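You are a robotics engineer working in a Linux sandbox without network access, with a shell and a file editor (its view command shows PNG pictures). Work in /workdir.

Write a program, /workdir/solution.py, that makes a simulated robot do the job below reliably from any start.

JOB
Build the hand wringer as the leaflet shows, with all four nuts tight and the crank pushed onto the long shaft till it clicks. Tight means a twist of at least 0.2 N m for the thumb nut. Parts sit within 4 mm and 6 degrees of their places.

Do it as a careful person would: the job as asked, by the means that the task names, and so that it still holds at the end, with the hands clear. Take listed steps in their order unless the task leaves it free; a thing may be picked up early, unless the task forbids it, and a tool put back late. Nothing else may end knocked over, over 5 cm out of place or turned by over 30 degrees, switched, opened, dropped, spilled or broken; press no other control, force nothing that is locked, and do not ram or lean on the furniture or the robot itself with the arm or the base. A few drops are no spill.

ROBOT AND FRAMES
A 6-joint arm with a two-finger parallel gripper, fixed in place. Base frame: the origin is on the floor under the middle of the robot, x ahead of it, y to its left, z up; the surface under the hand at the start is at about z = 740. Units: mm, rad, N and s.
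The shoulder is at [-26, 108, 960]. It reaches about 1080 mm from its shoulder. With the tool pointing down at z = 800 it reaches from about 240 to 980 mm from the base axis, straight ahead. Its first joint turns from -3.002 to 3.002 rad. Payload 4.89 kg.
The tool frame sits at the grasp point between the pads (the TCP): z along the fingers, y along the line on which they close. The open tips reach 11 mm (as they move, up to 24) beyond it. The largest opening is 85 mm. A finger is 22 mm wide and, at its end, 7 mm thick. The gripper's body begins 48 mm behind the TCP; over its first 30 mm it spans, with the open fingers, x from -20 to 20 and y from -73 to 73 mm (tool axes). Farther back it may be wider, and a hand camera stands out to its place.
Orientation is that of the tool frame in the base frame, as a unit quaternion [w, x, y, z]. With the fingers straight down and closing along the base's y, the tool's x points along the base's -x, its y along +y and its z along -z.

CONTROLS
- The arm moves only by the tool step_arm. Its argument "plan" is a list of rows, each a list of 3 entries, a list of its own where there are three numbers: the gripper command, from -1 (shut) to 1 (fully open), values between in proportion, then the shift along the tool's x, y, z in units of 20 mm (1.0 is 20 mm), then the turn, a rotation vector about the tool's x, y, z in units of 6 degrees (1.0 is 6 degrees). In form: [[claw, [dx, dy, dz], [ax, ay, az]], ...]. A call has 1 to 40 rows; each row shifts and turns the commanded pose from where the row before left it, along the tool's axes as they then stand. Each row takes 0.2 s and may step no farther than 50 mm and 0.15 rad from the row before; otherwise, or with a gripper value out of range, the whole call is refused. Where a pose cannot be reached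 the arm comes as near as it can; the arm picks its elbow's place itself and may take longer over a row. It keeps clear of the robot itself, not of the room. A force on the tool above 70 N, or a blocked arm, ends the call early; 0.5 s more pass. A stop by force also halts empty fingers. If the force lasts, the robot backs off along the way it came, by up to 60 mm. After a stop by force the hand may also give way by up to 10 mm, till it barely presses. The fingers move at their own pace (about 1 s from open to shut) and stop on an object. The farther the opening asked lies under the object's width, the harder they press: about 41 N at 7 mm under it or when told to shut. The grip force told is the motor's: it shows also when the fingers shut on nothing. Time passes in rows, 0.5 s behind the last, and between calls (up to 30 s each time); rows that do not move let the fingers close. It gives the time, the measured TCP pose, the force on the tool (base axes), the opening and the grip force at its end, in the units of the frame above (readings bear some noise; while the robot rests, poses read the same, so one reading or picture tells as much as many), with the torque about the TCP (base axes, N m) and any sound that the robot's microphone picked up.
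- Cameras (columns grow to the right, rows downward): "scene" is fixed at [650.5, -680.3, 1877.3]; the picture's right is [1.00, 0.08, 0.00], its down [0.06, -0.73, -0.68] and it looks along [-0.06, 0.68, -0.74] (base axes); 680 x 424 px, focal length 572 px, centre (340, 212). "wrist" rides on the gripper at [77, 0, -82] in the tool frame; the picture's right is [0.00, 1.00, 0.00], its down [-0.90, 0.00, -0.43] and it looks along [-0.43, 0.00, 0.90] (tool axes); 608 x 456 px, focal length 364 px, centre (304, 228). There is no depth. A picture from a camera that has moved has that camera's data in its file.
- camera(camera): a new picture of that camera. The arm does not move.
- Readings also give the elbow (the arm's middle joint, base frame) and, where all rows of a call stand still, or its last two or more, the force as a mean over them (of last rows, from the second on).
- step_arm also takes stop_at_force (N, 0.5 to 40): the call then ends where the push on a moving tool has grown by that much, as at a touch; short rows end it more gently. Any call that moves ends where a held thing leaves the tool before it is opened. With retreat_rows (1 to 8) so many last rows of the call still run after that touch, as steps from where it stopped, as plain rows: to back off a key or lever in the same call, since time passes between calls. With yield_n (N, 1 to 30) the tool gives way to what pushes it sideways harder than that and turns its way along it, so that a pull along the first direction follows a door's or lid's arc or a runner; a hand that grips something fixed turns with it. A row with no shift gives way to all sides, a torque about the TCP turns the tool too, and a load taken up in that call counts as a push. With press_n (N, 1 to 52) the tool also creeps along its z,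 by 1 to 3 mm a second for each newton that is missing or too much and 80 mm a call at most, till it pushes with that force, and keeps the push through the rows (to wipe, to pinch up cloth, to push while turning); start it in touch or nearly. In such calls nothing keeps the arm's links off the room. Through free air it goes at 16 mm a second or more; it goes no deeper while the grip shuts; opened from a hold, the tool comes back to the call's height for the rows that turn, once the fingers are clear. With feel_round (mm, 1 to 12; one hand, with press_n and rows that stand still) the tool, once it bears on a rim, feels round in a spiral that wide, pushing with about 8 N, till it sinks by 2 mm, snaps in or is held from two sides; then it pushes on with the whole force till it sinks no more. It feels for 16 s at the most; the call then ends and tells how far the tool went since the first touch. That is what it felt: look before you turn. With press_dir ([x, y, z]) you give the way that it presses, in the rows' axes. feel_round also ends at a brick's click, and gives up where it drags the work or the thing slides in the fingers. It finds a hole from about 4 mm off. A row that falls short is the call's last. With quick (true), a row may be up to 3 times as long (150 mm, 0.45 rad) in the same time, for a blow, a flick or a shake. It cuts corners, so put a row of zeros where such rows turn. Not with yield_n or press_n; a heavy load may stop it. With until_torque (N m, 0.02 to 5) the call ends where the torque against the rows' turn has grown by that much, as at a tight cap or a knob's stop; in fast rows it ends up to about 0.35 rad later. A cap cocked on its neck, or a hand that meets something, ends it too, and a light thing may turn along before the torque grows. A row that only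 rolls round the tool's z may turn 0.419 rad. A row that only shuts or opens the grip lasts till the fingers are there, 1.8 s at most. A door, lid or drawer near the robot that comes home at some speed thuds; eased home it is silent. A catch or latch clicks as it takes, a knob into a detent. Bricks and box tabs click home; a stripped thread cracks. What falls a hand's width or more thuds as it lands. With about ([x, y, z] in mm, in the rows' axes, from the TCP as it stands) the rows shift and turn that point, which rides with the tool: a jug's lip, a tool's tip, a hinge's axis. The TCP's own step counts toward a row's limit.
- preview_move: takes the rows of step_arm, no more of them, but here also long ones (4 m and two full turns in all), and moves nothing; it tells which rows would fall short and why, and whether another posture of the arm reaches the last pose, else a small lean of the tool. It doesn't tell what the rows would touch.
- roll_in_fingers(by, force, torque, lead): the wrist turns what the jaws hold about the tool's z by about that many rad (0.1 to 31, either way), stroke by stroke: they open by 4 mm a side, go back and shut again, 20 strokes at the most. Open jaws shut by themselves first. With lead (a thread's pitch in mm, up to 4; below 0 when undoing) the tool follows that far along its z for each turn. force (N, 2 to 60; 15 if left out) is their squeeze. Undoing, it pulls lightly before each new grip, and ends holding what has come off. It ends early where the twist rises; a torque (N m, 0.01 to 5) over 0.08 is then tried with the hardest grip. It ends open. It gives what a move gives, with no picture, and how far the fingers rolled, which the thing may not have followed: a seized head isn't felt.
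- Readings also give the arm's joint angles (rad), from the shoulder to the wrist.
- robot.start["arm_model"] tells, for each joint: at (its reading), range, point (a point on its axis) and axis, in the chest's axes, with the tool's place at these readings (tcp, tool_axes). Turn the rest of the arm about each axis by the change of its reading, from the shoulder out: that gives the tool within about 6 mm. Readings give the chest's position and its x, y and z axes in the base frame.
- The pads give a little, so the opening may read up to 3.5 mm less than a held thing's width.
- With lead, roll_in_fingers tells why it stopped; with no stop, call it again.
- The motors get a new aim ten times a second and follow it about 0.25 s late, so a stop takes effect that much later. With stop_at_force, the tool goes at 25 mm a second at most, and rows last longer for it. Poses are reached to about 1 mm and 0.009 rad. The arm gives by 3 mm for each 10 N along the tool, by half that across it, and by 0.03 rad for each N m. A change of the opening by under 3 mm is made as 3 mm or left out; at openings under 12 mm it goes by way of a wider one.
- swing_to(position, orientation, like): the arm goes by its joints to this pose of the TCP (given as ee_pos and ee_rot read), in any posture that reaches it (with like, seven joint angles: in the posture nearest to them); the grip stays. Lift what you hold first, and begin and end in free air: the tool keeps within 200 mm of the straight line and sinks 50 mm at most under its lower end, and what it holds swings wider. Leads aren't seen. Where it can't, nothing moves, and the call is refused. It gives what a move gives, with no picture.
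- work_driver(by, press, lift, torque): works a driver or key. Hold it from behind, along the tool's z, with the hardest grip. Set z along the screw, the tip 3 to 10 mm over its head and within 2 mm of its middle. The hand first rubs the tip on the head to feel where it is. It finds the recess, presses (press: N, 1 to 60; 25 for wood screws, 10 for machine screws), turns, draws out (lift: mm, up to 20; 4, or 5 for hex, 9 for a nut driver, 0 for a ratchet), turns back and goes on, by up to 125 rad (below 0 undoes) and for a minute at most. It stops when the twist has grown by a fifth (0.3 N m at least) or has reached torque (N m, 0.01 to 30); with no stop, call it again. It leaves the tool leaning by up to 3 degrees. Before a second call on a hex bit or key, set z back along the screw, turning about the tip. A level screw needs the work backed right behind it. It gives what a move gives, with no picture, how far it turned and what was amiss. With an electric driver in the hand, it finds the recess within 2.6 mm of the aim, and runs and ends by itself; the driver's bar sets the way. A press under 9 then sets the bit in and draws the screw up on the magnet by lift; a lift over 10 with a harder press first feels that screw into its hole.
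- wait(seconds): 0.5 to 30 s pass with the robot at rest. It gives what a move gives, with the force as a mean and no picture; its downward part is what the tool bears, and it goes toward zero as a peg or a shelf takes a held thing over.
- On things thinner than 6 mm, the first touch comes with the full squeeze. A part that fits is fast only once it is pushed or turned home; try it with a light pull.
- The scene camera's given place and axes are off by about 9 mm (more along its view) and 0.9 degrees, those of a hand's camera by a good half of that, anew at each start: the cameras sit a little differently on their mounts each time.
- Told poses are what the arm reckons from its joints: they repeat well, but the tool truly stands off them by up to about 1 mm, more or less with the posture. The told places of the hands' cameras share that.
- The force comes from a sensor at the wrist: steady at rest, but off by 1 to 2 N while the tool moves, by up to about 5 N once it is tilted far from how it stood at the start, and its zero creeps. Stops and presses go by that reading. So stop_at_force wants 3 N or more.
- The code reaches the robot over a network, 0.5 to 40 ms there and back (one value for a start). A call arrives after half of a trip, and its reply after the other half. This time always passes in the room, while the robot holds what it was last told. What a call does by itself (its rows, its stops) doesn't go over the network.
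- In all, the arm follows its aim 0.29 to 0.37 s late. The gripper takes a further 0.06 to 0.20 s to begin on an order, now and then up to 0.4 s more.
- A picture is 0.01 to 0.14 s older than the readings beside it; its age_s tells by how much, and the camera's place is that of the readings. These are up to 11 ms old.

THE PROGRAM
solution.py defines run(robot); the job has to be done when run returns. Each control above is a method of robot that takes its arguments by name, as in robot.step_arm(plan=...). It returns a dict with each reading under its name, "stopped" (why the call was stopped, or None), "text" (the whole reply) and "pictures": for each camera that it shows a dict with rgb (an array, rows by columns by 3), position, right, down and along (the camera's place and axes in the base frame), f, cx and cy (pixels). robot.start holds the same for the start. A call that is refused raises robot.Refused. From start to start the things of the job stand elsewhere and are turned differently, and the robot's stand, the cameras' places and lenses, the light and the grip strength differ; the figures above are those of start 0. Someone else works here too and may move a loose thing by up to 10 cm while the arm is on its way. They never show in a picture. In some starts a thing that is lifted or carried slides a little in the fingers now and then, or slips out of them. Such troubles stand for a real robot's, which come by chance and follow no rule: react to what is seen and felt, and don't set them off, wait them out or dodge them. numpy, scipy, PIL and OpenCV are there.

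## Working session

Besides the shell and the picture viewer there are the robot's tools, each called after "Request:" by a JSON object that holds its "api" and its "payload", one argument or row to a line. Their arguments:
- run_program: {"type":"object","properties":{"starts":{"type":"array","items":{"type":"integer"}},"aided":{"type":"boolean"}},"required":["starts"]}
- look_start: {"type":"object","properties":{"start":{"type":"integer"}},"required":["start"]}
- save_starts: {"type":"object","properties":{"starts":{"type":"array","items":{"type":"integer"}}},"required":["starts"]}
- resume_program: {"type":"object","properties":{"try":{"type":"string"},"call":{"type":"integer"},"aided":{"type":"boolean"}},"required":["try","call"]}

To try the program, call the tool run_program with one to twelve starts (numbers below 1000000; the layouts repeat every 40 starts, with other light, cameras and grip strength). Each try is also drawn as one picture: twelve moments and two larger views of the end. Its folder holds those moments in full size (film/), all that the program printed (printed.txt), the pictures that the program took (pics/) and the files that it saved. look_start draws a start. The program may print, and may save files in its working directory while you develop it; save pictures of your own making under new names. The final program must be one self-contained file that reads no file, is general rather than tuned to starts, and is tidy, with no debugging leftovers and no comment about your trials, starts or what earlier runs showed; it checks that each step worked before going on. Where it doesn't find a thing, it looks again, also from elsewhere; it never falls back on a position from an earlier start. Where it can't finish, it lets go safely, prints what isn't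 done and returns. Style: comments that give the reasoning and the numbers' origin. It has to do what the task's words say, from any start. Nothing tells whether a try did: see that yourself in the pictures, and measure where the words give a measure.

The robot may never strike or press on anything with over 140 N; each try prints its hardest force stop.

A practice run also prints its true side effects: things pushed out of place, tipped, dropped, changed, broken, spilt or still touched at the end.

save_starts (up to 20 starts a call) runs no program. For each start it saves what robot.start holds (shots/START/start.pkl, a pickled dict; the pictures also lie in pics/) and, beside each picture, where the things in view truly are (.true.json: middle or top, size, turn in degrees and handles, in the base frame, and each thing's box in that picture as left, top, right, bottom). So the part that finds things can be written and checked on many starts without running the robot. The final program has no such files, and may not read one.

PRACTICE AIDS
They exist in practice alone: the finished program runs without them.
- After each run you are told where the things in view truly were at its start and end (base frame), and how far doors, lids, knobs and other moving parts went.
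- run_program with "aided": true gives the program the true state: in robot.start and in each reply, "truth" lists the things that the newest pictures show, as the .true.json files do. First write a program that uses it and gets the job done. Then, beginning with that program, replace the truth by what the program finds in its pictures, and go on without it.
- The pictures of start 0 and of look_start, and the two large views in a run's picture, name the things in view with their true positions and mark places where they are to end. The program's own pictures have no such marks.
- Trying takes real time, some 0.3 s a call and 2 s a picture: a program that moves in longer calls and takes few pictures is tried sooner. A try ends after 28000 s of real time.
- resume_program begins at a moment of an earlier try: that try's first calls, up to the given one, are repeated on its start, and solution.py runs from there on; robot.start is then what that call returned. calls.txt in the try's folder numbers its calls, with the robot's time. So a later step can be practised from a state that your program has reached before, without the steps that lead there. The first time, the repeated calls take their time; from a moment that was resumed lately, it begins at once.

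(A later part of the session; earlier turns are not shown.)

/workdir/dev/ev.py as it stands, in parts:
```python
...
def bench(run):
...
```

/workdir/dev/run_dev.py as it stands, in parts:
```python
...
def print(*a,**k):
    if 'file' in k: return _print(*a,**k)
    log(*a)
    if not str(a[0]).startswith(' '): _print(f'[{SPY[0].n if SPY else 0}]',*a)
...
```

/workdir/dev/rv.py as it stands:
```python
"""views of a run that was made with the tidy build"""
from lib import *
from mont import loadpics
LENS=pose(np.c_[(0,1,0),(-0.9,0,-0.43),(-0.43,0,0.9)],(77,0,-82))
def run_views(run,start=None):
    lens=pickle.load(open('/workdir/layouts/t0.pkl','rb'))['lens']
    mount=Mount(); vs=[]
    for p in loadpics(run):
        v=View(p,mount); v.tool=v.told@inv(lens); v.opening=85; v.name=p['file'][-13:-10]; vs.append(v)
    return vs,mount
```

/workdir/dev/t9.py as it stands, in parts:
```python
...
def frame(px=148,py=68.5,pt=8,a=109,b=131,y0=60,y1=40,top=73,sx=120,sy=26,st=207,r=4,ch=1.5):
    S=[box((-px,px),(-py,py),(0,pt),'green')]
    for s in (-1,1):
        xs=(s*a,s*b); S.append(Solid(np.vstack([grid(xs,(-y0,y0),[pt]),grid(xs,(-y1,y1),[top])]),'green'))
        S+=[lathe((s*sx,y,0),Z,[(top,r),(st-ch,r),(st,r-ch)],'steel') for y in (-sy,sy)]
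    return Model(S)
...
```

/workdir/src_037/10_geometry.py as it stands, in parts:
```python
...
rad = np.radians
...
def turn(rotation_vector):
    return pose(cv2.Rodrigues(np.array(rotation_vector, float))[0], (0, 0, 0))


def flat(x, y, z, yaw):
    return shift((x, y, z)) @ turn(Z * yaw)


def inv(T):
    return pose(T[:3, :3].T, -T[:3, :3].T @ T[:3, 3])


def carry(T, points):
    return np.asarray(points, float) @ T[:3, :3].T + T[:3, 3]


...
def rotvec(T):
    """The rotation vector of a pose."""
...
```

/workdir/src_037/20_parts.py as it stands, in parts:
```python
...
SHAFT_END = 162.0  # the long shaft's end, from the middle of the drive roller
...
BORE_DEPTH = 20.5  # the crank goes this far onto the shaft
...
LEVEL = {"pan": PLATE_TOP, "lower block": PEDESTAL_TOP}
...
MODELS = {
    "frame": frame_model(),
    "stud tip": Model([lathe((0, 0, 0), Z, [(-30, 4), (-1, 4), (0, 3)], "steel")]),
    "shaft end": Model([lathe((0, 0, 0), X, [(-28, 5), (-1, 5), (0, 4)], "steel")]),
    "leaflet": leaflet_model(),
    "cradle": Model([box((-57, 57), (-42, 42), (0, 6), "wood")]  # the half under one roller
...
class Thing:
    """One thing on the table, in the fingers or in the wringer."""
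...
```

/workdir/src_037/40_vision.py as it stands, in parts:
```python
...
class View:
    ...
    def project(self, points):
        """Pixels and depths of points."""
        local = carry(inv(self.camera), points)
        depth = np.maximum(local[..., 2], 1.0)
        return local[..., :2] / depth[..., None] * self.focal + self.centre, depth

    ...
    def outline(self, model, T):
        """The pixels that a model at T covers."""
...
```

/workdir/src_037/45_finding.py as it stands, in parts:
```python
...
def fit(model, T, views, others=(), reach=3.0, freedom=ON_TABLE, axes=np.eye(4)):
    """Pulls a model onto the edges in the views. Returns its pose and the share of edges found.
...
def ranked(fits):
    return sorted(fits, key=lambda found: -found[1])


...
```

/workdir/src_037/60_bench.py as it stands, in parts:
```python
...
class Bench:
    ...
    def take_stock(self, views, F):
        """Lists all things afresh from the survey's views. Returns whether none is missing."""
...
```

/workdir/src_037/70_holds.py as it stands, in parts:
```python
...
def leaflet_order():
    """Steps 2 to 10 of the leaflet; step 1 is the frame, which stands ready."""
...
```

Request:
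{"api": "run_program", "payload": {
  "starts": [158,159,160,161,162,163,164,165,166,167]
}}

```text
start 158: the program ran to its end; ended at 2033 s after 775 calls; force stops 0; side effects: none; picture: runs/038_start158/film.png
truly, at the start (base frame, mm): lower bearing block middle [307.0, 418.0, 749.0], turned 71.0 degrees; middle bearing block middle [475.0, 363.0, 762.0], turned -116.0 degrees; upper bearing block middle [570.0, 165.0, 754.0], turned -129.0 degrees; rubber buffer middle [595.0, 274.0, 750.0], turned 55.0 degrees; lower bearing block middle [389.0, 431.0, 749.0], turned -111.0 degrees; middle bearing block middle [666.0, 496.0, 762.0], turned 35.0 degrees; upper bearing block middle [429.0, 284.0, 754.0], turned 151.0 degrees; rubber buffer middle [749.0, 349.0, 750.0], turned 54.0 degrees; drive roller middle [326.0, 653.0, 768.0], turned -52.0 degrees; pressure roller middle [286.0, 725.0, 768.0], turned -52.0 degrees; top bar middle [405.0, 583.0, 746.0], turned 45.0 degrees; drip pan middle [899.0, 277.0, 753.0], turned 25.0 degrees; thumb nut middle [661.0, 210.0, 748.0], turned -2.0 degrees; thumb nut middle [728.0, 280.0, 748.0], turned 48.0 degrees; thumb nut middle [710.0, 106.0, 748.0], turned 179.0 degrees; thumb nut middle [738.0, -8.0, 748.0], turned -111.0 degrees
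truly, at the end (base frame, mm): lower bearing block middle [675.0, 365.0, 824.0], turned 134.0 degrees; middle bearing block middle [505.0, 535.0, 855.0], turned -45.0 degrees; upper bearing block middle [676.0, 364.0, 891.0], turned -45.0 degrees; lower bearing block middle [506.0, 535.0, 824.0], turned -45.0 degrees; middle bearing block middle [675.0, 365.0, 855.0], turned 135.0 degrees; upper bearing block middle [505.0, 535.0, 892.0], turned 135.0 degrees; rubber buffer middle [676.0, 364.0, 904.0], turned 74.0 degrees; drive roller middle [599.0, 442.0, 832.0], turned -135.0 degrees; pressure roller middle [591.0, 451.0, 876.0], turned -135.0 degrees; top bar middle [590.0, 450.0, 921.0], turned -45.0 degrees; drip pan middle [590.0, 449.0, 761.0], turned -45.0 degrees; thumb nut middle [524.0, 552.0, 935.0], turned -6.0 degrees; thumb nut middle [487.0, 515.0, 935.0], turned 135.0 degrees; thumb nut middle [657.0, 346.0, 934.0], turned 120.0 degrees; thumb nut middle [694.0, 383.0, 934.0], turned 174.0 degrees; wringer crank middle [722.0, 320.0, 799.0], turned 47.0 degrees
Trying again, since the part has left the fingers.
Trying again, since the part has left the fingers.
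Trying again, since the fingers did not get hold of the upper block.
Trying again, since the part has left the fingers.
The wringer is built.

start 159: the program ran to its end; ended at 2033 s after 756 calls; force stops 0; side effects: none; picture: runs/038_start159/film.png
truly, at the start (base frame, mm): lower bearing block middle [359.0, 523.0, 749.0], turned -62.0 degrees; middle bearing block middle [438.0, 363.0, 762.0], turned 50.0 degrees; upper bearing block middle [697.0, 376.0, 754.0], turned -130.0 degrees; rubber buffer middle [301.0, 470.0, 750.0], turned -61.0 degrees; lower bearing block middle [386.0, 484.0, 749.0], turned -47.0 degrees; middle bearing block middle [709.0, 615.0, 762.0], turned -27.0 degrees; upper bearing block middle [547.0, 290.0, 754.0], turned -106.0 degrees; rubber buffer middle [755.0, 588.0, 750.0], turned 133.0 degrees; drive roller middle [287.0, 758.0, 768.0], turned -50.0 degrees; pressure roller middle [245.0, 828.0, 768.0], turned -50.0 degrees; top bar middle [300.0, 614.0, 746.0], turned 42.0 degrees; drip pan middle [920.0, 393.0, 753.0], turned -63.0 degrees; thumb nut middle [478.0, 474.0, 748.0], turned 180.0 degrees; thumb nut middle [741.0, 449.0, 748.0], turned -108.0 degrees; thumb nut middle [512.0, 402.0, 748.0], turned 173.0 degrees; thumb nut middle [773.0, 191.0, 748.0], turned 78.0 degrees
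truly, at the end (base frame, mm): lower bearing block middle [640.0, 470.0, 824.0], turned -45.0 degrees; middle bearing block middle [640.0, 471.0, 855.0], turned 135.0 degrees; upper bearing block middle [640.0, 470.0, 891.0], turned -45.0 degrees; rubber buffer middle [640.0, 470.0, 904.0], turned -64.0 degrees; lower bearing block middle [470.0, 640.0, 824.0], turned -45.0 degrees; middle bearing block middle [470.0, 640.0, 855.0], turned -45.0 degrees; upper bearing block middle [470.0, 640.0, 892.0], turned -45.0 degrees; rubber buffer middle [470.0, 640.0, 905.0], turned 148.0 degrees; drive roller middle [564.0, 547.0, 832.0], turned -135.0 degrees; pressure roller middle [554.0, 557.0, 876.0], turned -135.0 degrees; top bar middle [555.0, 556.0, 921.0], turned -45.0 degrees; drip pan middle [555.0, 555.0, 761.0], turned -45.0 degrees; thumb nut middle [452.0, 622.0, 935.0], turned 155.0 degrees; thumb nut middle [658.0, 489.0, 934.0], turned 156.0 degrees; thumb nut middle [622.0, 452.0, 934.0], turned 78.0 degrees; thumb nut middle [489.0, 658.0, 935.0], turned 80.0 degrees
The wringer is built.

start 160: the program ran to its end; ended at 2484 s after 946 calls; force stops 0; side effects: none; picture: runs/038_start160/film.png
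truly, at the start (base frame, mm): lower bearing block middle [642.0, 274.0, 749.0], turned -137.0 degrees; middle bearing block middle [370.0, 366.0, 762.0], turned -163.0 degrees; upper bearing block middle [515.0, 295.0, 754.0], turned -171.0 degrees; rubber buffer middle [797.0, 218.0, 750.0], turned 57.0 degrees; lower bearing block middle [446.0, 399.0, 749.0], turned 110.0 degrees; middle bearing block middle [836.0, 500.0, 762.0], turned 85.0 degrees; upper bearing block middle [976.0, 173.0, 754.0], turned 155.0 degrees; rubber buffer middle [693.0, 52.0, 750.0], turned -89.0 degrees; drive roller middle [376.0, 558.0, 768.0], turned -42.0 degrees; pressure roller middle [325.0, 622.0, 768.0], turned -42.0 degrees; top bar middle [465.0, 525.0, 746.0], turned 45.0 degrees; drip pan middle [910.0, 285.0, 753.0], turned 43.0 degrees; thumb nut middle [778.0, 153.0, 748.0], turned -9.0 degrees; thumb nut middle [659.0, 174.0, 748.0], turned -141.0 degrees; thumb nut middle [592.0, 150.0, 748.0], turned -155.0 degrees; thumb nut middle [877.0, -88.0, 748.0], turned -89.0 degrees
truly, at the end (base frame, mm): lower bearing block middle [746.0, 293.0, 824.0], turned -45.0 degrees; middle bearing block middle [576.0, 464.0, 855.0], turned 135.0 degrees; upper bearing block middle [577.0, 463.0, 892.0], turned 135.0 degrees; rubber buffer middle [745.0, 294.0, 904.0], turned 113.0 degrees; lower bearing block middle [576.0, 463.0, 824.0], turned 135.0 degrees; middle bearing block middle [746.0, 294.0, 855.0], turned 135.0 degrees; upper bearing block middle [746.0, 294.0, 891.0], turned -45.0 degrees; drive roller middle [670.0, 370.0, 832.0], turned -135.0 degrees; pressure roller middle [663.0, 378.0, 876.0], turned -135.0 degrees; top bar middle [662.0, 379.0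, 921.0], turned -45.0 degrees; drip pan middle [661.0, 378.0, 761.0], turned -45.0 degrees; thumb nut middle [558.0, 445.0, 935.0], turned -16.0 degrees; thumb nut middle [764.0, 312.0, 934.0], turned 148.0 degrees; thumb nut middle [595.0, 482.0, 935.0], turned -147.0 degrees; thumb nut middle [728.0, 275.0, 934.0], turned -134.0 degrees; wringer crank middle [791.0, 247.0, 799.0], turned -136.0 degrees
Trying again, since the part has left the fingers.
Not done: the nuts are not tight.

start 161: the program ran to its end; ended at 1932 s after 718 calls; force stops 0; side effects: none; picture: runs/038_start161/film.png
truly, at the start (base frame, mm): lower bearing block middle [549.0, -35.0, 749.0], turned -130.0 degrees; middle bearing block middle [587.0, -191.0, 762.0], turned -39.0 degrees; upper bearing block middle [724.0, -340.0, 754.0], turned -101.0 degrees; rubber buffer middle [484.0, -476.0, 750.0], turned -52.0 degrees; lower bearing block middle [453.0, -147.0, 749.0], turned 31.0 degrees; middle bearing block middle [627.0, -407.0, 762.0], turned -18.0 degrees; upper bearing block middle [646.0, -523.0, 754.0], turned 103.0 degrees; rubber buffer middle [449.0, -233.0, 750.0], turned -40.0 degrees; drive roller middle [817.0, -69.0, 768.0], turned -127.0 degrees; pressure roller middle [878.0, -12.0, 768.0], turned -127.0 degrees; top bar middle [718.0, -103.0, 746.0], turned -45.0 degrees; drip pan middle [565.0, -640.0, 753.0], turned -50.0 degrees; thumb nut middle [372.0, -591.0, 748.0], turned 96.0 degrees; thumb nut middle [372.0, -225.0, 748.0], turned -142.0 degrees; thumb nut middle [508.0, -225.0, 748.0], turned -39.0 degrees; thumb nut middle [396.0, -366.0, 748.0], turned 169.0 degrees
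truly, at the end (base frame, mm): lower bearing block middle [675.0, -223.0, 824.0], turned -135.0 degrees; middle bearing block middle [505.0, -393.0, 855.0], turned -135.0 degrees; upper bearing block middle [675.0, -222.0, 891.0], turned 45.0 degrees; rubber buffer middle [674.0, -222.0, 904.0], turned -32.0 degrees; lower bearing block middle [505.0, -393.0, 824.0], turned 45.0 degrees; middle bearing block middle [675.0, -223.0, 855.0], turned 45.0 degrees; upper bearing block middle [505.0, -393.0, 892.0], turned 45.0 degrees; rubber buffer middle [504.0, -393.0, 905.0], turned -41.0 degrees; drive roller middle [582.0, -317.0, 832.0], turned -45.0 degrees; pressure roller middle [588.0, -308.0, 876.0], turned -45.0 degrees; top bar middle [590.0, -308.0, 921.0], turned 45.0 degrees; drip pan middle [590.0, -308.0, 761.0], turned 45.0 degrees; thumb nut middle [657.0, -204.0, 934.0], turned -129.0 degrees; thumb nut middle [524.0, -411.0, 935.0], turned -17.0 degrees; thumb nut middle [487.0, -374.0, 935.0], turned 58.0 degrees; thumb nut middle [694.0, -241.0, 934.0], turned -8.0 degrees
The wringer is built.

start 162: the program ran to its end; ended at 2092 s after 785 calls; force stops 0; side effects: none; picture: runs/038_start162/film.png
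truly, at the start (base frame, mm): lower bearing block middle [550.0, 351.0, 749.0], turned 54.0 degrees; middle bearing block middle [415.0, 368.0, 762.0], turned 95.0 degrees; upper bearing block middle [629.0, 94.0, 754.0], turned -160.0 degrees; rubber buffer middle [481.0, 227.0, 750.0], turned 37.0 degrees; lower bearing block middle [408.0, 463.0, 749.0], turned 156.0 degrees; middle bearing block middle [499.0, 305.0, 762.0], turned -52.0 degrees; upper bearing block middle [483.0, 414.0, 754.0], turned 68.0 degrees; rubber buffer middle [719.0, 313.0, 750.0], turned 114.0 degrees; drive roller middle [314.0, 645.0, 768.0], turned -53.0 degrees; pressure roller middle [275.0, 718.0, 768.0], turned -53.0 degrees; top bar middle [385.0, 576.0, 746.0], turned 45.0 degrees; drip pan middle [879.0, 253.0, 753.0], turned -18.0 degrees; thumb nut middle [608.0, 234.0, 748.0], turned -72.0 degrees; thumb nut middle [802.0, 462.0, 748.0], turned 61.0 degrees; thumb nut middle [787.0, 349.0, 748.0], turned 64.0 degrees; thumb nut middle [714.0, 220.0, 748.0], turned 6.0 degrees
truly, at the end (base frame, mm): lower bearing block middle [676.0, 364.0, 824.0], turned 135.0 degrees; middle bearing block middle [675.0, 365.0, 855.0], turned 135.0 degrees; upper bearing block middle [676.0, 364.0, 891.0], turned -45.0 degrees; rubber buffer middle [505.0, 535.0, 905.0], turned 94.0 degrees; lower bearing block middle [506.0, 534.0, 824.0], turned 135.0 degrees; middle bearing block middle [505.0, 535.0, 855.0], turned -45.0 degrees; upper bearing block middle [506.0, 534.0, 892.0], turned 135.0 degrees; rubber buffer middle [677.0, 364.0, 904.0], turned 71.0 degrees; drive roller middle [600.0, 441.0, 832.0], turned -135.0 degrees; pressure roller middle [591.0, 450.0, 876.0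], turned -135.0 degrees; top bar middle [591.0, 450.0, 921.0], turned -45.0 degrees; drip pan middle [590.0, 449.0, 761.0], turned -45.0 degrees; thumb nut middle [694.0, 383.0, 934.0], turned -162.0 degrees; thumb nut middle [487.0, 515.0, 935.0], turned 66.0 degrees; thumb nut middle [524.0, 552.0, 935.0], turned 58.0 degrees; thumb nut middle [657.0, 346.0, 934.0], turned -75.0 degrees
Trying again, since the fingers did not get hold of the buffer.
The wringer is built.

start 163: the program ran to its end; ended at 2292 s after 846 calls; force stops 0; side effects: none; picture: runs/038_start163/film.png
truly, at the start (base frame, mm): lower bearing block middle [519.0, 343.0, 749.0], turned -95.0 degrees; middle bearing block middle [853.0, 417.0, 762.0], turned 130.0 degrees; upper bearing block middle [535.0, 208.0, 754.0], turned -143.0 degrees; rubber buffer middle [535.0, 443.0, 750.0], turned -90.0 degrees; lower bearing block middle [815.0, 316.0, 749.0], turned -7.0 degrees; middle bearing block middle [431.0, 414.0, 762.0], turned 7.0 degrees; upper bearing block middle [579.0, 272.0, 754.0], turned -84.0 degrees; rubber buffer middle [605.0, 348.0, 750.0], turned -48.0 degrees; drive roller middle [365.0, 616.0, 768.0], turned -51.0 degrees; pressure roller middle [325.0, 687.0, 768.0], turned -51.0 degrees; top bar middle [513.0, 619.0, 746.0], turned 49.0 degrees; drip pan middle [1014.0, 399.0, 753.0], turned -102.0 degrees; thumb nut middle [677.0, 251.0, 748.0], turned -168.0 degrees; thumb nut middle [659.0, 115.0, 748.0], turned 55.0 degrees; thumb nut middle [709.0, 197.0, 748.0], turned 133.0 degrees; thumb nut middle [1010.0, 96.0, 748.0], turned 78.0 degrees
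truly, at the end (base frame, mm): lower bearing block middle [576.0, 535.0, 824.0], turned -45.0 degrees; middle bearing block middle [576.0, 535.0, 855.0], turned 135.0 degrees; upper bearing block middle [746.0, 365.0, 891.0], turned -45.0 degrees; rubber buffer middle [746.0, 364.0, 904.0], turned -72.0 degrees; lower bearing block middle [746.0, 364.0, 824.0], turned -45.0 degrees; middle bearing block middle [746.0, 365.0, 855.0], turned -45.0 degrees; upper bearing block middle [577.0, 534.0, 892.0], turned -45.0 degrees; drive roller middle [670.0, 442.0, 832.0], turned -135.0 degrees; pressure roller middle [662.0, 450.0, 876.0], turned -135.0 degrees; top bar middle [661.0, 450.0, 921.0], turned -45.0 degrees; drip pan middle [661.0, 449.0, 761.0], turned -45.0 degrees; thumb nut middle [728.0, 346.0, 934.0], turned 112.0 degrees; thumb nut middle [595.0, 552.0, 935.0], turned 83.0 degrees; thumb nut middle [764.0, 383.0, 934.0], turned 15.0 degrees; thumb nut middle [558.0, 516.0, 935.0], turned 98.0 degrees; wringer crank middle [791.0, 319.0, 799.0], turned -138.0 degrees
Trying again, since the part has left the fingers.
Trying again, since the part has left the fingers.
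The wringer is built.

start 164: the program ran to its end; ended at 2261 s after 847 calls; force stops 0; side effects: none; picture: runs/038_start164/film.png
truly, at the start (base frame, mm): lower bearing block middle [581.0, -76.0, 749.0], turned 47.0 degrees; middle bearing block middle [632.0, -22.0, 762.0], turned -44.0 degrees; upper bearing block middle [482.0, -163.0, 754.0], turned -38.0 degrees; rubber buffer middle [673.0, -619.0, 750.0], turned -59.0 degrees; lower bearing block middle [619.0, -165.0, 749.0], turned 45.0 degrees; middle bearing block middle [553.0, -186.0, 762.0], turned -88.0 degrees; upper bearing block middle [323.0, -337.0, 754.0], turned -34.0 degrees; rubber buffer middle [497.0, -316.0, 750.0], turned 146.0 degrees; drive roller middle [882.0, -61.0, 768.0], turned -135.0 degrees; pressure roller middle [950.0, -13.0, 768.0], turned -135.0 degrees; top bar middle [809.0, -112.0, 746.0], turned -45.0 degrees; drip pan middle [495.0, -658.0, 753.0], turned -94.0 degrees; thumb nut middle [628.0, -497.0, 748.0], turned 5.0 degrees; thumb nut middle [497.0, -428.0, 748.0], turned 15.0 degrees; thumb nut middle [398.0, -279.0, 748.0], turned 180.0 degrees; thumb nut middle [251.0, -651.0, 748.0], turned 162.0 degrees
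truly, at the end (base frame, mm): lower bearing block middle [745.0, -222.0, 824.0], turned 45.0 degrees; middle bearing block middle [577.0, -392.0, 855.0], turned -135.0 degrees; upper bearing block middle [575.0, -393.0, 892.0], turned 45.0 degrees; rubber buffer middle [575.0, -392.0, 905.0], turned -54.0 degrees; lower bearing block middle [576.0, -393.0, 824.0], turned 45.0 degrees; middle bearing block middle [746.0, -222.0, 855.0], turned -135.0 degrees; upper bearing block middle [746.0, -222.0, 891.0], turned 45.0 degrees; rubber buffer middle [745.0, -222.0, 904.0], turned 153.0 degrees; drive roller middle [652.0, -316.0, 832.0], turned -45.0 degrees; pressure roller middle [662.0, -306.0, 876.0], turned -44.0 degrees; top bar middle [661.0, -308.0, 921.0], turned 45.0 degrees; drip pan middle [661.0, -308.0, 761.0], turned 45.0 degrees; thumb nut middle [595.0, -411.0, 935.0], turned 106.0 degrees; thumb nut middle [728.0, -204.0, 934.0], turned 139.0 degrees; thumb nut middle [558.0, -374.0, 935.0], turned -151.0 degrees; thumb nut middle [764.0, -241.0, 934.0], turned 6.0 degrees
Trying again, since the fingers did not get hold of the top bar.
Trying again, since the crank does not hang straight down.
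Trying again, since the crank does not hang straight down.
Trying again, since the crank does not hang straight down.
Trying again, since the crank does not hang straight down.
Stopping, since the crank does not hang straight down.
Not done: the crank is not in its place.

start 165: the program ran to its end; ended at 2463 s after 924 calls; force stops 0; side effects: none; picture: runs/038_start165/film.png
truly, at the start (base frame, mm): lower bearing block middle [342.0, -325.0, 749.0], turned -97.0 degrees; middle bearing block middle [495.0, -237.0, 762.0], turned -85.0 degrees; upper bearing block middle [329.0, -563.0, 754.0], turned -118.0 degrees; rubber buffer middle [657.0, -522.0, 750.0], turned 156.0 degrees; lower bearing block middle [308.0, -254.0, 749.0], turned 179.0 degrees; middle bearing block middle [343.0, -421.0, 762.0], turned 92.0 degrees; upper bearing block middle [448.0, -513.0, 754.0], turned -4.0 degrees; rubber buffer middle [422.0, -402.0, 750.0], turned -1.0 degrees; drive roller middle [477.0, -78.0, 768.0], turned -88.0 degrees; pressure roller middle [488.0, 3.0, 768.0], turned -88.0 degrees; top bar middle [453.0, -165.0, 746.0], turned -1.0 degrees; drip pan middle [724.0, -697.0, 753.0], turned -24.0 degrees; thumb nut middle [396.0, -494.0, 748.0], turned 146.0 degrees; thumb nut middle [307.0, -623.0, 748.0], turned 103.0 degrees; thumb nut middle [371.0, -688.0, 748.0], turned 94.0 degrees; thumb nut middle [429.0, -904.0, 748.0], turned -126.0 degrees
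truly, at the end (base frame, mm): lower bearing block middle [535.0, -519.0, 824.0], turned -90.0 degrees; middle bearing block middle [536.0, -520.0, 855.0], turned -90.0 degrees; upper bearing block middle [535.0, -279.0, 892.0], turned -90.0 degrees; rubber buffer middle [536.0, -519.0, 904.0], turned -145.0 degrees; lower bearing block middle [536.0, -280.0, 824.0], turned -90.0 degrees; middle bearing block middle [536.0, -279.0, 855.0], turned 90.0 degrees; upper bearing block middle [536.0, -519.0, 891.0], turned 90.0 degrees; rubber buffer middle [535.0, -279.0, 905.0], turned 67.0 degrees; drive roller middle [535.0, -412.0, 832.0], turned 180.0 degrees; pressure roller middle [536.0, -401.0, 876.0], turned -180.0 degrees; top bar middle [535.0, -400.0, 921.0], turned -90.0 degrees; drip pan middle [535.0, -400.0, 761.0], turned 90.0 degrees; thumb nut middle [561.0, -280.0, 935.0], turned 149.0 degrees; thumb nut middle [561.0, -520.0, 934.0], turned 21.0 degrees; thumb nut middle [509.0, -520.0, 934.0], turned 22.0 degrees; thumb nut middle [509.0, -280.0, 935.0], turned -156.0 degrees
Trying again, since the part has left the fingers.
Trying again, since the part has left the fingers.
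Trying again, since the part has left the fingers.
Trying again, since the part has left the fingers.
The wringer is built.

start 166: the program ran to its end; ended at 1845 s after 715 calls; force stops 0; side effects: none; picture: runs/038_start166/film.png
truly, at the start (base frame, mm): lower bearing block middle [420.0, -374.0, 749.0], turned 116.0 degrees; middle bearing block middle [396.0, -276.0, 762.0], turned 33.0 degrees; upper bearing block middle [738.0, -400.0, 754.0], turned 34.0 degrees; rubber buffer middle [732.0, -481.0, 750.0], turned 97.0 degrees; lower bearing block middle [487.0, -356.0, 749.0], turned 8.0 degrees; middle bearing block middle [357.0, -470.0, 762.0], turned 34.0 degrees; upper bearing block middle [342.0, -559.0, 754.0], turned 3.0 degrees; rubber buffer middle [643.0, -644.0, 750.0], turned -135.0 degrees; drive roller middle [568.0, -23.0, 768.0], turned -88.0 degrees; pressure roller middle [578.0, 58.0, 768.0], turned -88.0 degrees; top bar middle [612.0, -178.0, 746.0], turned -5.0 degrees; drip pan middle [828.0, -576.0, 753.0], turned 13.0 degrees; thumb nut middle [425.0, -484.0, 748.0], turned 130.0 degrees; thumb nut middle [393.0, -587.0, 748.0], turned 109.0 degrees; thumb nut middle [605.0, -584.0, 748.0], turned -49.0 degrees; thumb nut middle [356.0, -684.0, 748.0], turned -144.0 degrees
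truly, at the end (base frame, mm): lower bearing block middle [585.0, -471.0, 824.0], turned 90.0 degrees; middle bearing block middle [584.0, -230.0, 855.0], turned 90.0 degrees; upper bearing block middle [584.0, -471.0, 892.0], turned 90.0 degrees; rubber buffer middle [584.0, -471.0, 905.0], turned 135.0 degrees; lower bearing block middle [585.0, -230.0, 824.0], turned 90.0 degrees; middle bearing block middle [585.0, -471.0, 855.0], turned 90.0 degrees; upper bearing block middle [584.0, -231.0, 891.0], turned -90.0 degrees; drive roller middle [585.0, -362.0, 832.0], turned -180.0 degrees; pressure roller middle [584.0, -352.0, 876.0], turned -180.0 degrees; top bar middle [584.0, -350.0, 921.0], turned 90.0 degrees; drip pan middle [585.0, -350.0, 761.0], turned -90.0 degrees; thumb nut middle [559.0, -470.0, 935.0], turned -114.0 degrees; thumb nut middle [559.0, -230.0, 934.0], turned -92.0 degrees; thumb nut middle [611.0, -470.0, 935.0], turned 74.0 degrees; thumb nut middle [611.0, -230.0, 934.0], turned 64.0 degrees; wringer crank middle [584.0, -535.0, 799.0], turned -179.0 degrees
Trying again, since the fingers did not get hold of the upper block.
The wringer is built.

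start 167: the program ran to its end; ended at 2365 s after 915 calls; force stops 0; side effects: none; picture: runs/038_start167/film.png
truly, at the start (base frame, mm): lower bearing block middle [684.0, -286.0, 749.0], turned -80.0 degrees; middle bearing block middle [622.0, -215.0, 762.0], turned -147.0 degrees; upper bearing block middle [559.0, -324.0, 754.0], turned 86.0 degrees; rubber buffer middle [340.0, -481.0, 750.0], turned -150.0 degrees; lower bearing block middle [571.0, -233.0, 749.0], turned -126.0 degrees; middle bearing block middle [445.0, -357.0, 762.0], turned -1.0 degrees; upper bearing block middle [565.0, -633.0, 754.0], turned 118.0 degrees; rubber buffer middle [667.0, -616.0, 750.0], turned 92.0 degrees; drive roller middle [856.0, -189.0, 768.0], turned -134.0 degrees; pressure roller middle [922.0, -139.0, 768.0], turned -134.0 degrees; top bar middle [780.0, -235.0, 746.0], turned -44.0 degrees; drip pan middle [590.0, -764.0, 753.0], turned -145.0 degrees; thumb nut middle [477.0, -445.0, 748.0], turned -158.0 degrees; thumb nut middle [536.0, -398.0, 748.0], turned 19.0 degrees; thumb nut middle [437.0, -523.0, 748.0], turned 52.0 degrees; thumb nut middle [281.0, -630.0, 748.0], turned -167.0 degrees
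truly, at the end (base frame, mm): lower bearing block middle [577.0, -534.0, 824.0], turned -135.0 degrees; middle bearing block middle [747.0, -364.0, 855.0], turned -135.0 degrees; upper bearing block middle [747.0, -364.0, 892.0], turned 45.0 degrees; rubber buffer middle [746.0, -364.0, 905.0], turned -112.0 degrees; lower bearing block middle [746.0, -364.0, 824.0], turned -135.0 degrees; middle bearing block middle [577.0, -534.0, 855.0], turned 45.0 degrees; upper bearing block middle [577.0, -535.0, 891.0], turned 45.0 degrees; rubber buffer middle [576.0, -535.0, 904.0], turned 113.0 degrees; drive roller middle [654.0, -458.0, 832.0], turned 135.0 degrees; pressure roller middle [664.0, -449.0, 876.0], turned 135.0 degrees; top bar middle [661.0, -450.0, 921.0], turned -135.0 degrees; drip pan middle [661.0, -449.0, 761.0], turned -135.0 degrees; thumb nut middle [728.0, -346.0, 935.0], turned 164.0 degrees; thumb nut middle [558.0, -515.0, 934.0], turned -53.0 degrees; thumb nut middle [764.0, -383.0, 935.0], turned 29.0 degrees; thumb nut middle [595.0, -552.0, 934.0], turned -102.0 degrees
Trying again, since the part has left the fingers.
Trying again, since the fingers did not get hold of the buffer.
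Trying again, since the part has left the fingers.
The wringer is built.
```

```bash
cd /workdir/runs && ls 038_start160 && wc -l 038_start160/calls.txt && tail -n 130 038_start160/calls.txt | cut -c1-220 | head -60
```

```text
calls.txt
film
film.png
pics
printed.txt
solution.py
946 038_start160/calls.txt
817 2148.0 s step_arm
818 2150.4 s step_arm
819 2151.6 s step_arm
820 2161.6 s step_arm
821 2162.6 s step_arm
822 2164.0 s step_arm
823 2171.5 s step_arm
824 2173.9 s step_arm
825 2175.1 s step_arm
826 2176.6 s step_arm
827 2177.7 s step_arm
828 2179.1 s step_arm
829 2182.8 s step_arm
830 2185.2 s step_arm
831 2186.5 s step_arm
832 2188.0 s step_arm
833 2189.2 s step_arm
834 2190.6 s step_arm
835 2195.2 s step_arm
836 2197.5 s step_arm
837 2198.7 s step_arm
838 2207.9 s step_arm
839 2209.1 s step_arm
840 2210.5 s step_arm
841 2217.2 s step_arm
842 2219.6 s step_arm
843 2221.0 s step_arm
844 2222.6 s step_arm
845 2223.8 s step_arm
846 2225.2 s step_arm
847 2229.7 s step_arm
848 2232.1 s step_arm
849 2233.5 s step_arm
850 2235.1 s step_arm
851 2236.3 s step_arm
852 2237.7 s step_arm
853 2241.4 s step_arm
854 2243.8 s step_arm
855 2245.0 s step_arm
856 2246.6 s step_arm
857 2247.8 s step_arm
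858 2249.2 s step_arm
859 2253.8 s step_arm
860 2256.2 s step_arm
861 2257.3 s step_arm
862 2266.9 s step_arm
863 2268.1 s step_arm
864 2269.5 s step_arm
865 2276.2 s step_arm
866 2278.6 s step_arm
867 2280.0 s step_arm
868 2288.0 s step_arm
869 2289.2 s step_arm
870 2290.6 s step_arm
871 2296.9 s step_arm
872 2299.3 s step_arm
873 2300.7 s step_arm
874 2302.3 s step_arm
875 2303.3 s step_arm
876 2304.7 s step_arm
```

View /workdir/runs/038_start164/film.png

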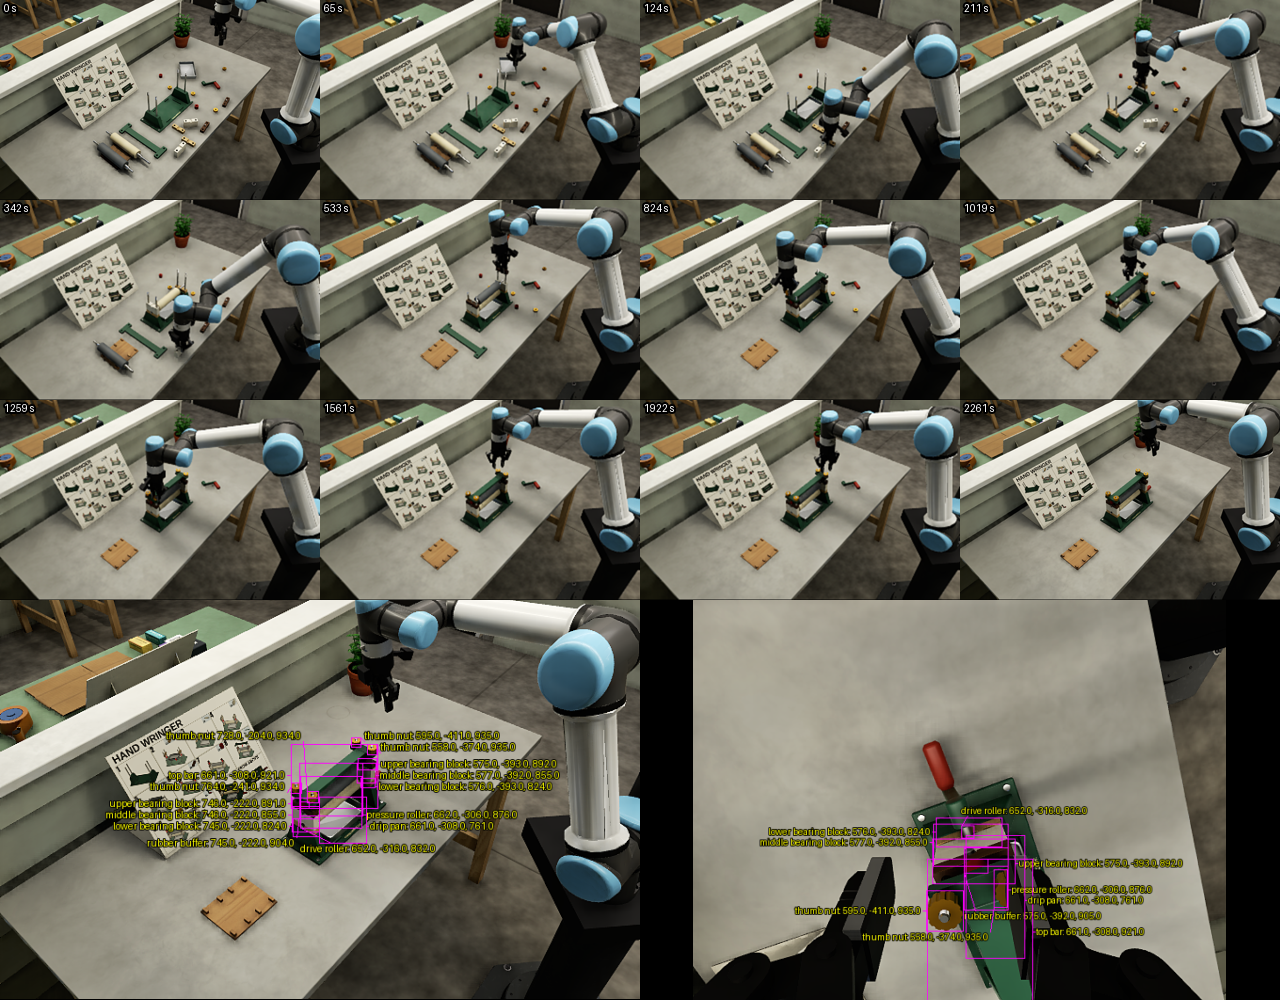

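```bash
cd /workdir && tail -n 100 runs/038_start164/calls.txt | cut -c1-160; ls runs/038_start164/pics | tail -n 30; cat dev/run_dev.py; cat dev/full.py; ls dev
```

```text
748 2033.5 s step_arm
749 2036.0 s step_arm
750 2037.5 s step_arm
751 2039.2 s step_arm
752 2040.3 s step_arm
753 2041.9 s step_arm
754 2046.5 s step_arm
755 2049.0 s step_arm
756 2050.3 s step_arm
757 2058.5 s step_arm
758 2059.8 s step_arm
759 2061.3 s step_arm
760 2067.3 s step_arm
761 2069.8 s step_arm
762 2071.2 s step_arm
763 2080.9 s step_arm
764 2082.2 s step_arm
765 2083.7 s step_arm
766 2090.6 s step_arm
767 2093.1 s step_arm
768 2094.6 s step_arm
769 2096.2 s step_arm
770 2097.4 s step_arm
771 2098.9 s step_arm
772 2107.7 s step_arm
773 2107.8 s camera
774 2109.8 s step_arm
775 2113.9 s step_arm
776 2115.2 s step_arm
777 2116.5 s step_arm
778 2119.0 s step_arm
779 2124.8 s step_arm
780 2124.9 s camera
781 2127.7 s step_arm
782 2129.8 s step_arm
783 2132.3 s step_arm
784 2134.4 s step_arm
785 2138.1 s step_arm
786 2139.5 s step_arm
787 2140.8 s step_arm
788 2142.1 s step_arm
789 2143.2 s step_arm
790 2145.2 s step_arm
791 2154.2 s step_arm
792 2159.5 s step_arm
793 2159.5 s camera
794 2164.2 s step_arm
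795 2167.4 s step_arm
796 2168.7 s step_arm
797 2170.6 s step_arm
798 2171.7 s step_arm
799 2173.1 s step_arm
800 2175.0 s step_arm
801 2177.7 s step_arm
802 2177.8 s camera
803 2179.5 s step_arm
804 2179.5 s camera
805 2184.2 s step_arm
806 2187.6 s step_arm
807 2188.9 s step_arm
808 2190.8 s step_arm
809 2191.9 s step_arm
810 2193.4 s step_arm
811 2195.3 s step_arm
812 2198.1 s step_arm
813 2198.1 s camera
814 2199.8 s step_arm
815 2199.8 s camera
816 2204.6 s step_arm
817 2207.9 s step_arm
818 2209.2 s step_arm
819 2211.2 s step_arm
820 2212.3 s step_arm
821 2213.6 s step_arm
822 2215.5 s step_arm
823 2218.3 s step_arm
824 2218.3 s camera
825 2220.0 s step_arm
826 2220.0 s camera
827 2224.7 s step_arm
828 2228.0 s step_arm
829 2229.3 s step_arm
830 2231.3 s step_arm
831 2232.4 s step_arm
832 2233.7 s step_arm
833 2235.6 s step_arm
834 2238.4 s step_arm
835 2238.4 s camera
836 2240.1 s step_arm
837 2240.1 s camera
838 2244.8 s step_arm
839 2248.1 s step_arm
840 2249.4 s step_arm
841 2251.3 s step_arm
842 2252.5 s step_arm
843 2253.8 s step_arm
844 2255.7 s step_arm
845 2258.5 s step_arm
846 2258.5 s camera
847 2261.0 s step_arm
490_wrist.json
490_wrist.png
498_wrist.json
498_wrist.png
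506_wrist.json
506_wrist.png
838_wrist.json
838_wrist.png
845_wrist.json
845_wrist.png
859_wrist.json
859_wrist.png
868_wrist.json
868_wrist.png
870_wrist.json
870_wrist.png
879_wrist.json
879_wrist.png
881_wrist.json
881_wrist.png
890_wrist.json
890_wrist.png
892_wrist.json
892_wrist.png
901_wrist.json
901_wrist.png
903_wrist.json
903_wrist.png
913_wrist.json
913_wrist.png
import pickle,time,os
LOG=open('log.txt','w')
def log(*a,**k):
    print(*a,file=LOG,flush=True,**k)
np.set_printoptions(precision=2,suppress=True,linewidth=170)
class Spy:
    def __init__(s,r): s.r=r; s.start=r.start; s.Refused=r.Refused; s.n=0; s.pics=0; SPY.append(s)
    def __getattr__(s,name):
        f=getattr(s.r,name)
        def g(**k):
            o=f(**k); s.n+=1
            if name=='camera': s.pics+=1; log(f'#{s.n} camera {s.pics}'); return o
            kk={a:b for a,b in k.items() if a!='plan'}
            extra=[l for l in o['text'].split('\n') if not l.startswith(('clock','ee_','contact_force','torque:','grip_width','finger_force','joint','elbow','chest','mean force'))]
            extra=' | '.join(extra).replace('the force on the tool changed by as much as was asked; the commanded pose now lies on the row\'s line, as far along as the tool got','F')
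            log(f'#{s.n} t{o["clock"]:.0f}',name[:4],len(k.get('plan',[])),kk or '',np.round(o['ee_pos'],1),'F',np.round(o.get('mean force') or o['contact_force'],1),'M',np.round(o['torque'],2),'w',o['grip_width'],o['finger_force'],extra,end=' ' if name=='step_arm' else '\n')
            return o
        return g
_print=print
def print(*a,**k):
    if 'file' in k: return _print(*a,**k)
    log(*a)
    if not str(a[0]).startswith(' '): _print(f'[{SPY[0].n if SPY else 0}]',*a)
SPY=[]
def overlay(view,things,sc=1.5):
    im=cv2.resize(view.rgb,None,fx=sc,fy=sc,interpolation=cv2.INTER_CUBIC)
    for model,T,others in things:
        c=Contour(model,T,view,others,0.3)
        if len(c.place):
            for p,q in zip(c.pixels,c.pull(T,0.25)[1]):
                cv2.circle(im,tuple(np.round(((p+0.5)*sc-0.5)*16).astype(int)),12,(0,255,255) if q>0.4 else (255,0,255),-1,cv2.LINE_AA,4)
    return im
_fit=fit; _picture=Bench.picture; SHOT={}; FITS={}
def fit(model,T,views,others=(),*a,**k):
    T2,sc=_fit(model,T,views,others,*a,**k)
    if len(views)==1 and hasattr(views[0],'no'):
        n=views[0].no; [FITS.pop(k) for k in list(FITS) if k!=n]; name=[kk for kk,m in MODELS.items() if m is model]
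        FITS.setdefault(n,[]).append((model,T2,[copy.copy(o) for o in others]))
        log('      fit',n,name,round(sc,2),'d',np.round(views[0].tool[:3,:3].T@(T2[:3,3]-T[:3,3]),2),np.round(np.degrees(views[0].tool[:3,:3].T@rotvec(T2@inv(T))),2))
        cv2.imwrite(f'fit{n:03d}.jpg',overlay(views[0],FITS[n])[...,::-1])
    return T2,sc
def picture(self):
    v=_picture(self); v.no=self.robot.pics
    pickle.dump(dict(rgb=v.rgb,told=v.told,tool=v.tool,opening=v.opening,focal=v.focal,centre=v.centre,error=v.mount.error),open(f'v{self.robot.pics:03d}.pkl','wb'))
    return v
Bench.picture=picture
def save_state(b,name):
    places=b.places
    th=[(t.kind,t.T,t.loose) for t in b.things]
    pickle.dump(dict(n=b.robot.n,things=th,error=b.mount.error,table=b.table,off=b.off_table.data,lens=b.lens,K=b.arm.kinematics.__dict__,aim=b.arm.aim,opening=b.arm.opening,
       turned=[p.turned for p in places],places=[b.things.index(p.thing) if p.thing in b.things else None for p in places]),open(name,'wb'))
    log('STATE',name,'after call',b.robot.n)
def load_state(robot,path):
    d=pickle.load(open(path,'rb')); b=Builder.__new__(Builder); b.robot=robot
    a=Arm.__new__(Arm); a.robot=robot; a.kinematics=Kinematics.__new__(Kinematics); a.kinematics.__dict__.update(d['K']); a.read(robot.start); a.aim=d["aim"]; a.doubt=np.diag(Arm.NOISE**2)/6; a.opening=d['opening']; a.grasp=None; a.heard=''; b.arm=a
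    b.mount=Mount(); b.mount.error=d['error']; b.table=d['table']; b.off_table=cKDTree(d['off']); b.lens=d['lens']; b.floor=None; b.held=b.in_hand=b.lost_at=None; b.failed=[]
    b.things=[]
    for k,T,l in d['things']:
        t=Thing(k,T); t.loose=l; b.things.append(t)
    b.frame=[t for t in b.things if t.kind=='frame'][0]; places=leaflet_order()
    for p,i in zip(places,d['places']): p.thing=None if i is None else b.things[i]; p.done=i is not None
    for p,t in zip(places,d.get('turned',[])): p.turned=t
    if places[0].thing: places[0].thing.model=MODELS['open pan']
    b.places=places; robot.n=d['n']; return b
_read=Arm.read; _follow=Arm.follow
def follow(self,poses,**k):
    r=_follow(self,poses,**k); log('err',np.round(self.T[:3,3]-self.aim[:3,3],1),np.round(np.degrees(rotvec(self.T@inv(self.aim))),1)); return r
Arm.follow=follow

_fill=Builder.fill; _tighten=Builder.tighten
def fill(self,place):
    i=self.places.index(place)
    if not os.path.exists(f'state{i}.pkl'): save_state(self,f'state{i}.pkl')
    log('=====',place.name); return _fill(self,place)
def tighten(self,nuts):
    save_state(self,'state_tighten.pkl'); return _tighten(self,nuts)
Builder.fill=fill; Builder.tighten=tighten
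_take=Builder.take
def take(self,thing,T,hold):
    log('  TAKE',thing.kind,np.round((inv(self.frame.T)@T)[:3,3]),'lean',round(np.degrees(hold.lean)),'across',hold.across,'cost',round(hold.cost,2))
    r=_take(self,thing,T,hold)
    if not r: print('take failed',thing.kind)
    return r
Builder.take=take
_set_down=Builder.set_down
def set_down(self,spot):
    print('set down',self.held.kind,np.round((inv(self.frame.T)@spot)[:2,3])); return _set_down(self,spot)
Builder.set_down=set_down

_seated=Builder.is_seated; _best=best_of; LAST=[None]
def best_of(f):
    LAST[0]=_best(f); return LAST[0]
def is_seated(self,place,thing,goal,guided):
    seat=up(goal,THREAD*(place.kind=='nut')); n=self.robot.pics
    try: r=_seated(self,place,thing,goal,guided)
    finally:
        T,s=LAST[0]; log('   check',place.name,np.round(twist(seat,T)[:3],1),np.round(np.degrees(twist(seat,T)[3:]),1),round(s,2),'views',self.robot.pics-n)
    if not r: print('not seated',place.name,np.round(twist(seat,T)[:3],1),round(np.degrees(gap(seat,T)[1]),1),round(s,2))
    return r
Builder.is_seated=is_seated
_screw=Builder.screw
def screw(self,place,angle,firmly):
    r=_screw(self,place,angle,firmly); log('   screw',place.name,r and round(np.degrees(r)),round(place.turned/2/np.pi,2)); return r
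Builder.screw=screw
_fc=Builder.find_crank
def find_crank(self,place):
    try: return _fc(self,place)
    finally:
        T,s=LAST[0]; seat=self.frame.T@place.T; print('crank',np.round((inv(seat)@T)[:3,3],1),round(np.degrees(rotvec(inv(seat)@T)[0]),1),round(s,2))
Builder.find_crank=find_crank
_measure=Builder.measure
def measure(self,view):
    T0=self.held.T; _measure(self,view); T=self.held.T
    log('   MEASURE',self.held.kind,np.round(view.tool[:3,:3].T@(T[:3,3]-T0[:3,3]),1),np.round(np.degrees(view.tool[:3,:3].T@rotvec(T@inv(T0))),1),round(LAST[0][1],2))
Builder.measure=measure
_wiggle=Slide.wiggle
def wiggle(self,radius):
    log('   WIGGLE',self.part.kind,radius,round(self.height,1)); _wiggle(self,radius)
Slide.wiggle=wiggle
_fa=Bench.find_again
def find_again(self):
    m=self.missing(); old=list(self.things); n=self.robot.pics; _fa(self)
    new=[(t.kind,np.round((inv(self.frame.T)@t.T)[:3,3]).tolist(),round(np.degrees(np.arccos(min(t.T[2,2],1))))) for t in self.things if t not in old]
    print('looked for',m,'pics',n+1,self.robot.pics,'found',new,'missing',self.missing())
Bench.find_again=find_again
_run=run
def run(robot):
    import traceback
    t=time.process_time()
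    try: _run(Spy(robot))
    except Exception: _print(traceback.format_exc()[-900:])
    _print('calls',SPY[0].n,'pics',SPY[0].pics,'cpu',round(time.process_time()-t))
askew.pkl
askew.py
ba0.pkl
ba0.py
base.py
drops.py
dry.py
ev.py
exp1.py
exp2.py
exp3.py
exp4.py
exp5.py
exp6.py
exp7.py
far1.pkl
far2.pkl
full.py
gain.py
holes.py
inhand.py
inject.py
jit.py
lib.py
lint.py
mk.sh
mklayouts.py
mkstates.py
mont.py
montage.py
nolow.pkl
nolow.py
probe.py
replay.py
rescue.py
run_dev.py
rv.py
stat.py
stat2.py
stock0.pkl
stock12.pkl
stock13.pkl
stock16.pkl
stock26.pkl
stock29.pkl
stock3.pkl
stock30.pkl
stock34.pkl
stock37.pkl
stock4.pkl
stock6.pkl
sub.py
surv.py
survey_run.py
t1.py
t10.py
t11.py
t12.py
t13.py
t14.py
t15.py
t16.py
t17.py
t18.py
t19.py
t2.py
t20.py
t21.py
t22.py
t23.py
t24.py
t3.py
t30.py
t31.py
t32.py
t33.py
t34.py
t35.py
t36.py
t37.py
t38.py
t4.py
t40.py
t41.py
t42.py
t43.py
t44.py
t45.py
t46.py
t47.py
t48.py
t49.py
t5.py
t50.py
t51.py
t52.py
t53.py
t54.py
t55.py
t56.py
t57.py
t58.py
t59.py
t6.py
t60.py
t61.py
t62.py
t63.py
t64.py
t65.py
t66.py
t7.py
t8.py
t9.py
top.py
tri.py
tumble.py
```

```bash
cd /workdir/dev && export OMP_NUM_THREADS=1 OPENBLAS_NUM_THREADS=1 && cat > t67.py <<'E'
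from ev import *
run=sys.argv[1]
b,vs,F,d,mis=bench(run); b.take_stock(vs,F); F=b.frame.T
allv,m=run_views(run); m.error=vs[0].mount.error
seat=F@flat(SHAFT_END-BORE_DEPTH,0,LEVEL['crank'],0); ims=[]
places=leaflet_order(); others=[b.frame]+[Thing(p.kind,F@p.T) for p in places[1:-1]]
for v in allv[-int(sys.argv[2]):]:
    fs=ranked(fit(MODELS['crank'],seat@turn(X*a),[v],others,4.0,(3,2,2,.2,.02,.02)) for a in rad(np.arange(0,360,12)))
    T,s=fs[0]; print(v.name,np.round((inv(seat)@T)[:3,3],1),np.degrees(rotvec(inv(seat)@T)).round(1),round(s,2),'tool',np.round((inv(F)@v.tool)[:3,3]))
    im=v.rgb.copy(); c,_=cv2.findContours(np.uint8(v.outline(MODELS['crank'],T)),cv2.RETR_EXTERNAL,cv2.CHAIN_APPROX_NONE); cv2.drawContours(im,c,-1,(255,0,255),1)
    p=v.project(carry(seat,(30,0,-30)))[0].astype(int); im=np.pad(im,((100,100),(100,100),(0,0)))[p[1]:p[1]+200,p[0]:p[0]+200]
    ims.append(cv2.resize(im,None,fx=2,fy=2,interpolation=cv2.INTER_CUBIC))
ims+= [ims[0]*0]*(-len(ims)%4)
cv2.imwrite('/workdir/view/x.png',np.vstack([np.hstack(ims[i:i+4]) for i in range(0,len(ims),4)])[...,::-1])
E
python t67.py 038_start164 10
```

```text
859 [ 0.4  1.3 -0.2] [10.1  0.2  0.3] 0.81 tool [187.  -7. 288.]
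868 [ 0.3  0.6 -0.1] [8.2 0.2 0.2] 0.81 tool [187.  -6. 288.]
870 [ 0.2  0.6 -0.2] [8.2 0.1 0.2] 0.8 tool [187.  -6. 288.]
879 [ 0.3  0.8 -0.2] [8.  0.1 0.2] 0.8 tool [188.  -7. 288.]
881 [ 0.2  0.8 -0.1] [8.  0.1 0.2] 0.81 tool [188.  -7. 288.]
890 [ 0.3  0.7 -0.2] [8.2 0.2 0.2] 0.8 tool [188.  -6. 288.]
892 [ 0.3  0.8 -0.3] [8.3 0.1 0.2] 0.8 tool [188.  -6. 288.]
901 [ 0.5  0.7 -0.3] [8.1 0.2 0.2] 0.81 tool [188.  -6. 288.]
903 [ 0.4  0.8 -0.2] [8.1 0.2 0.2] 0.81 tool [188.  -6. 288.]
913 [ 0.4  0.7 -0.2] [8.3 0.1 0.2] 0.8 tool [187.  -6. 288.]
```

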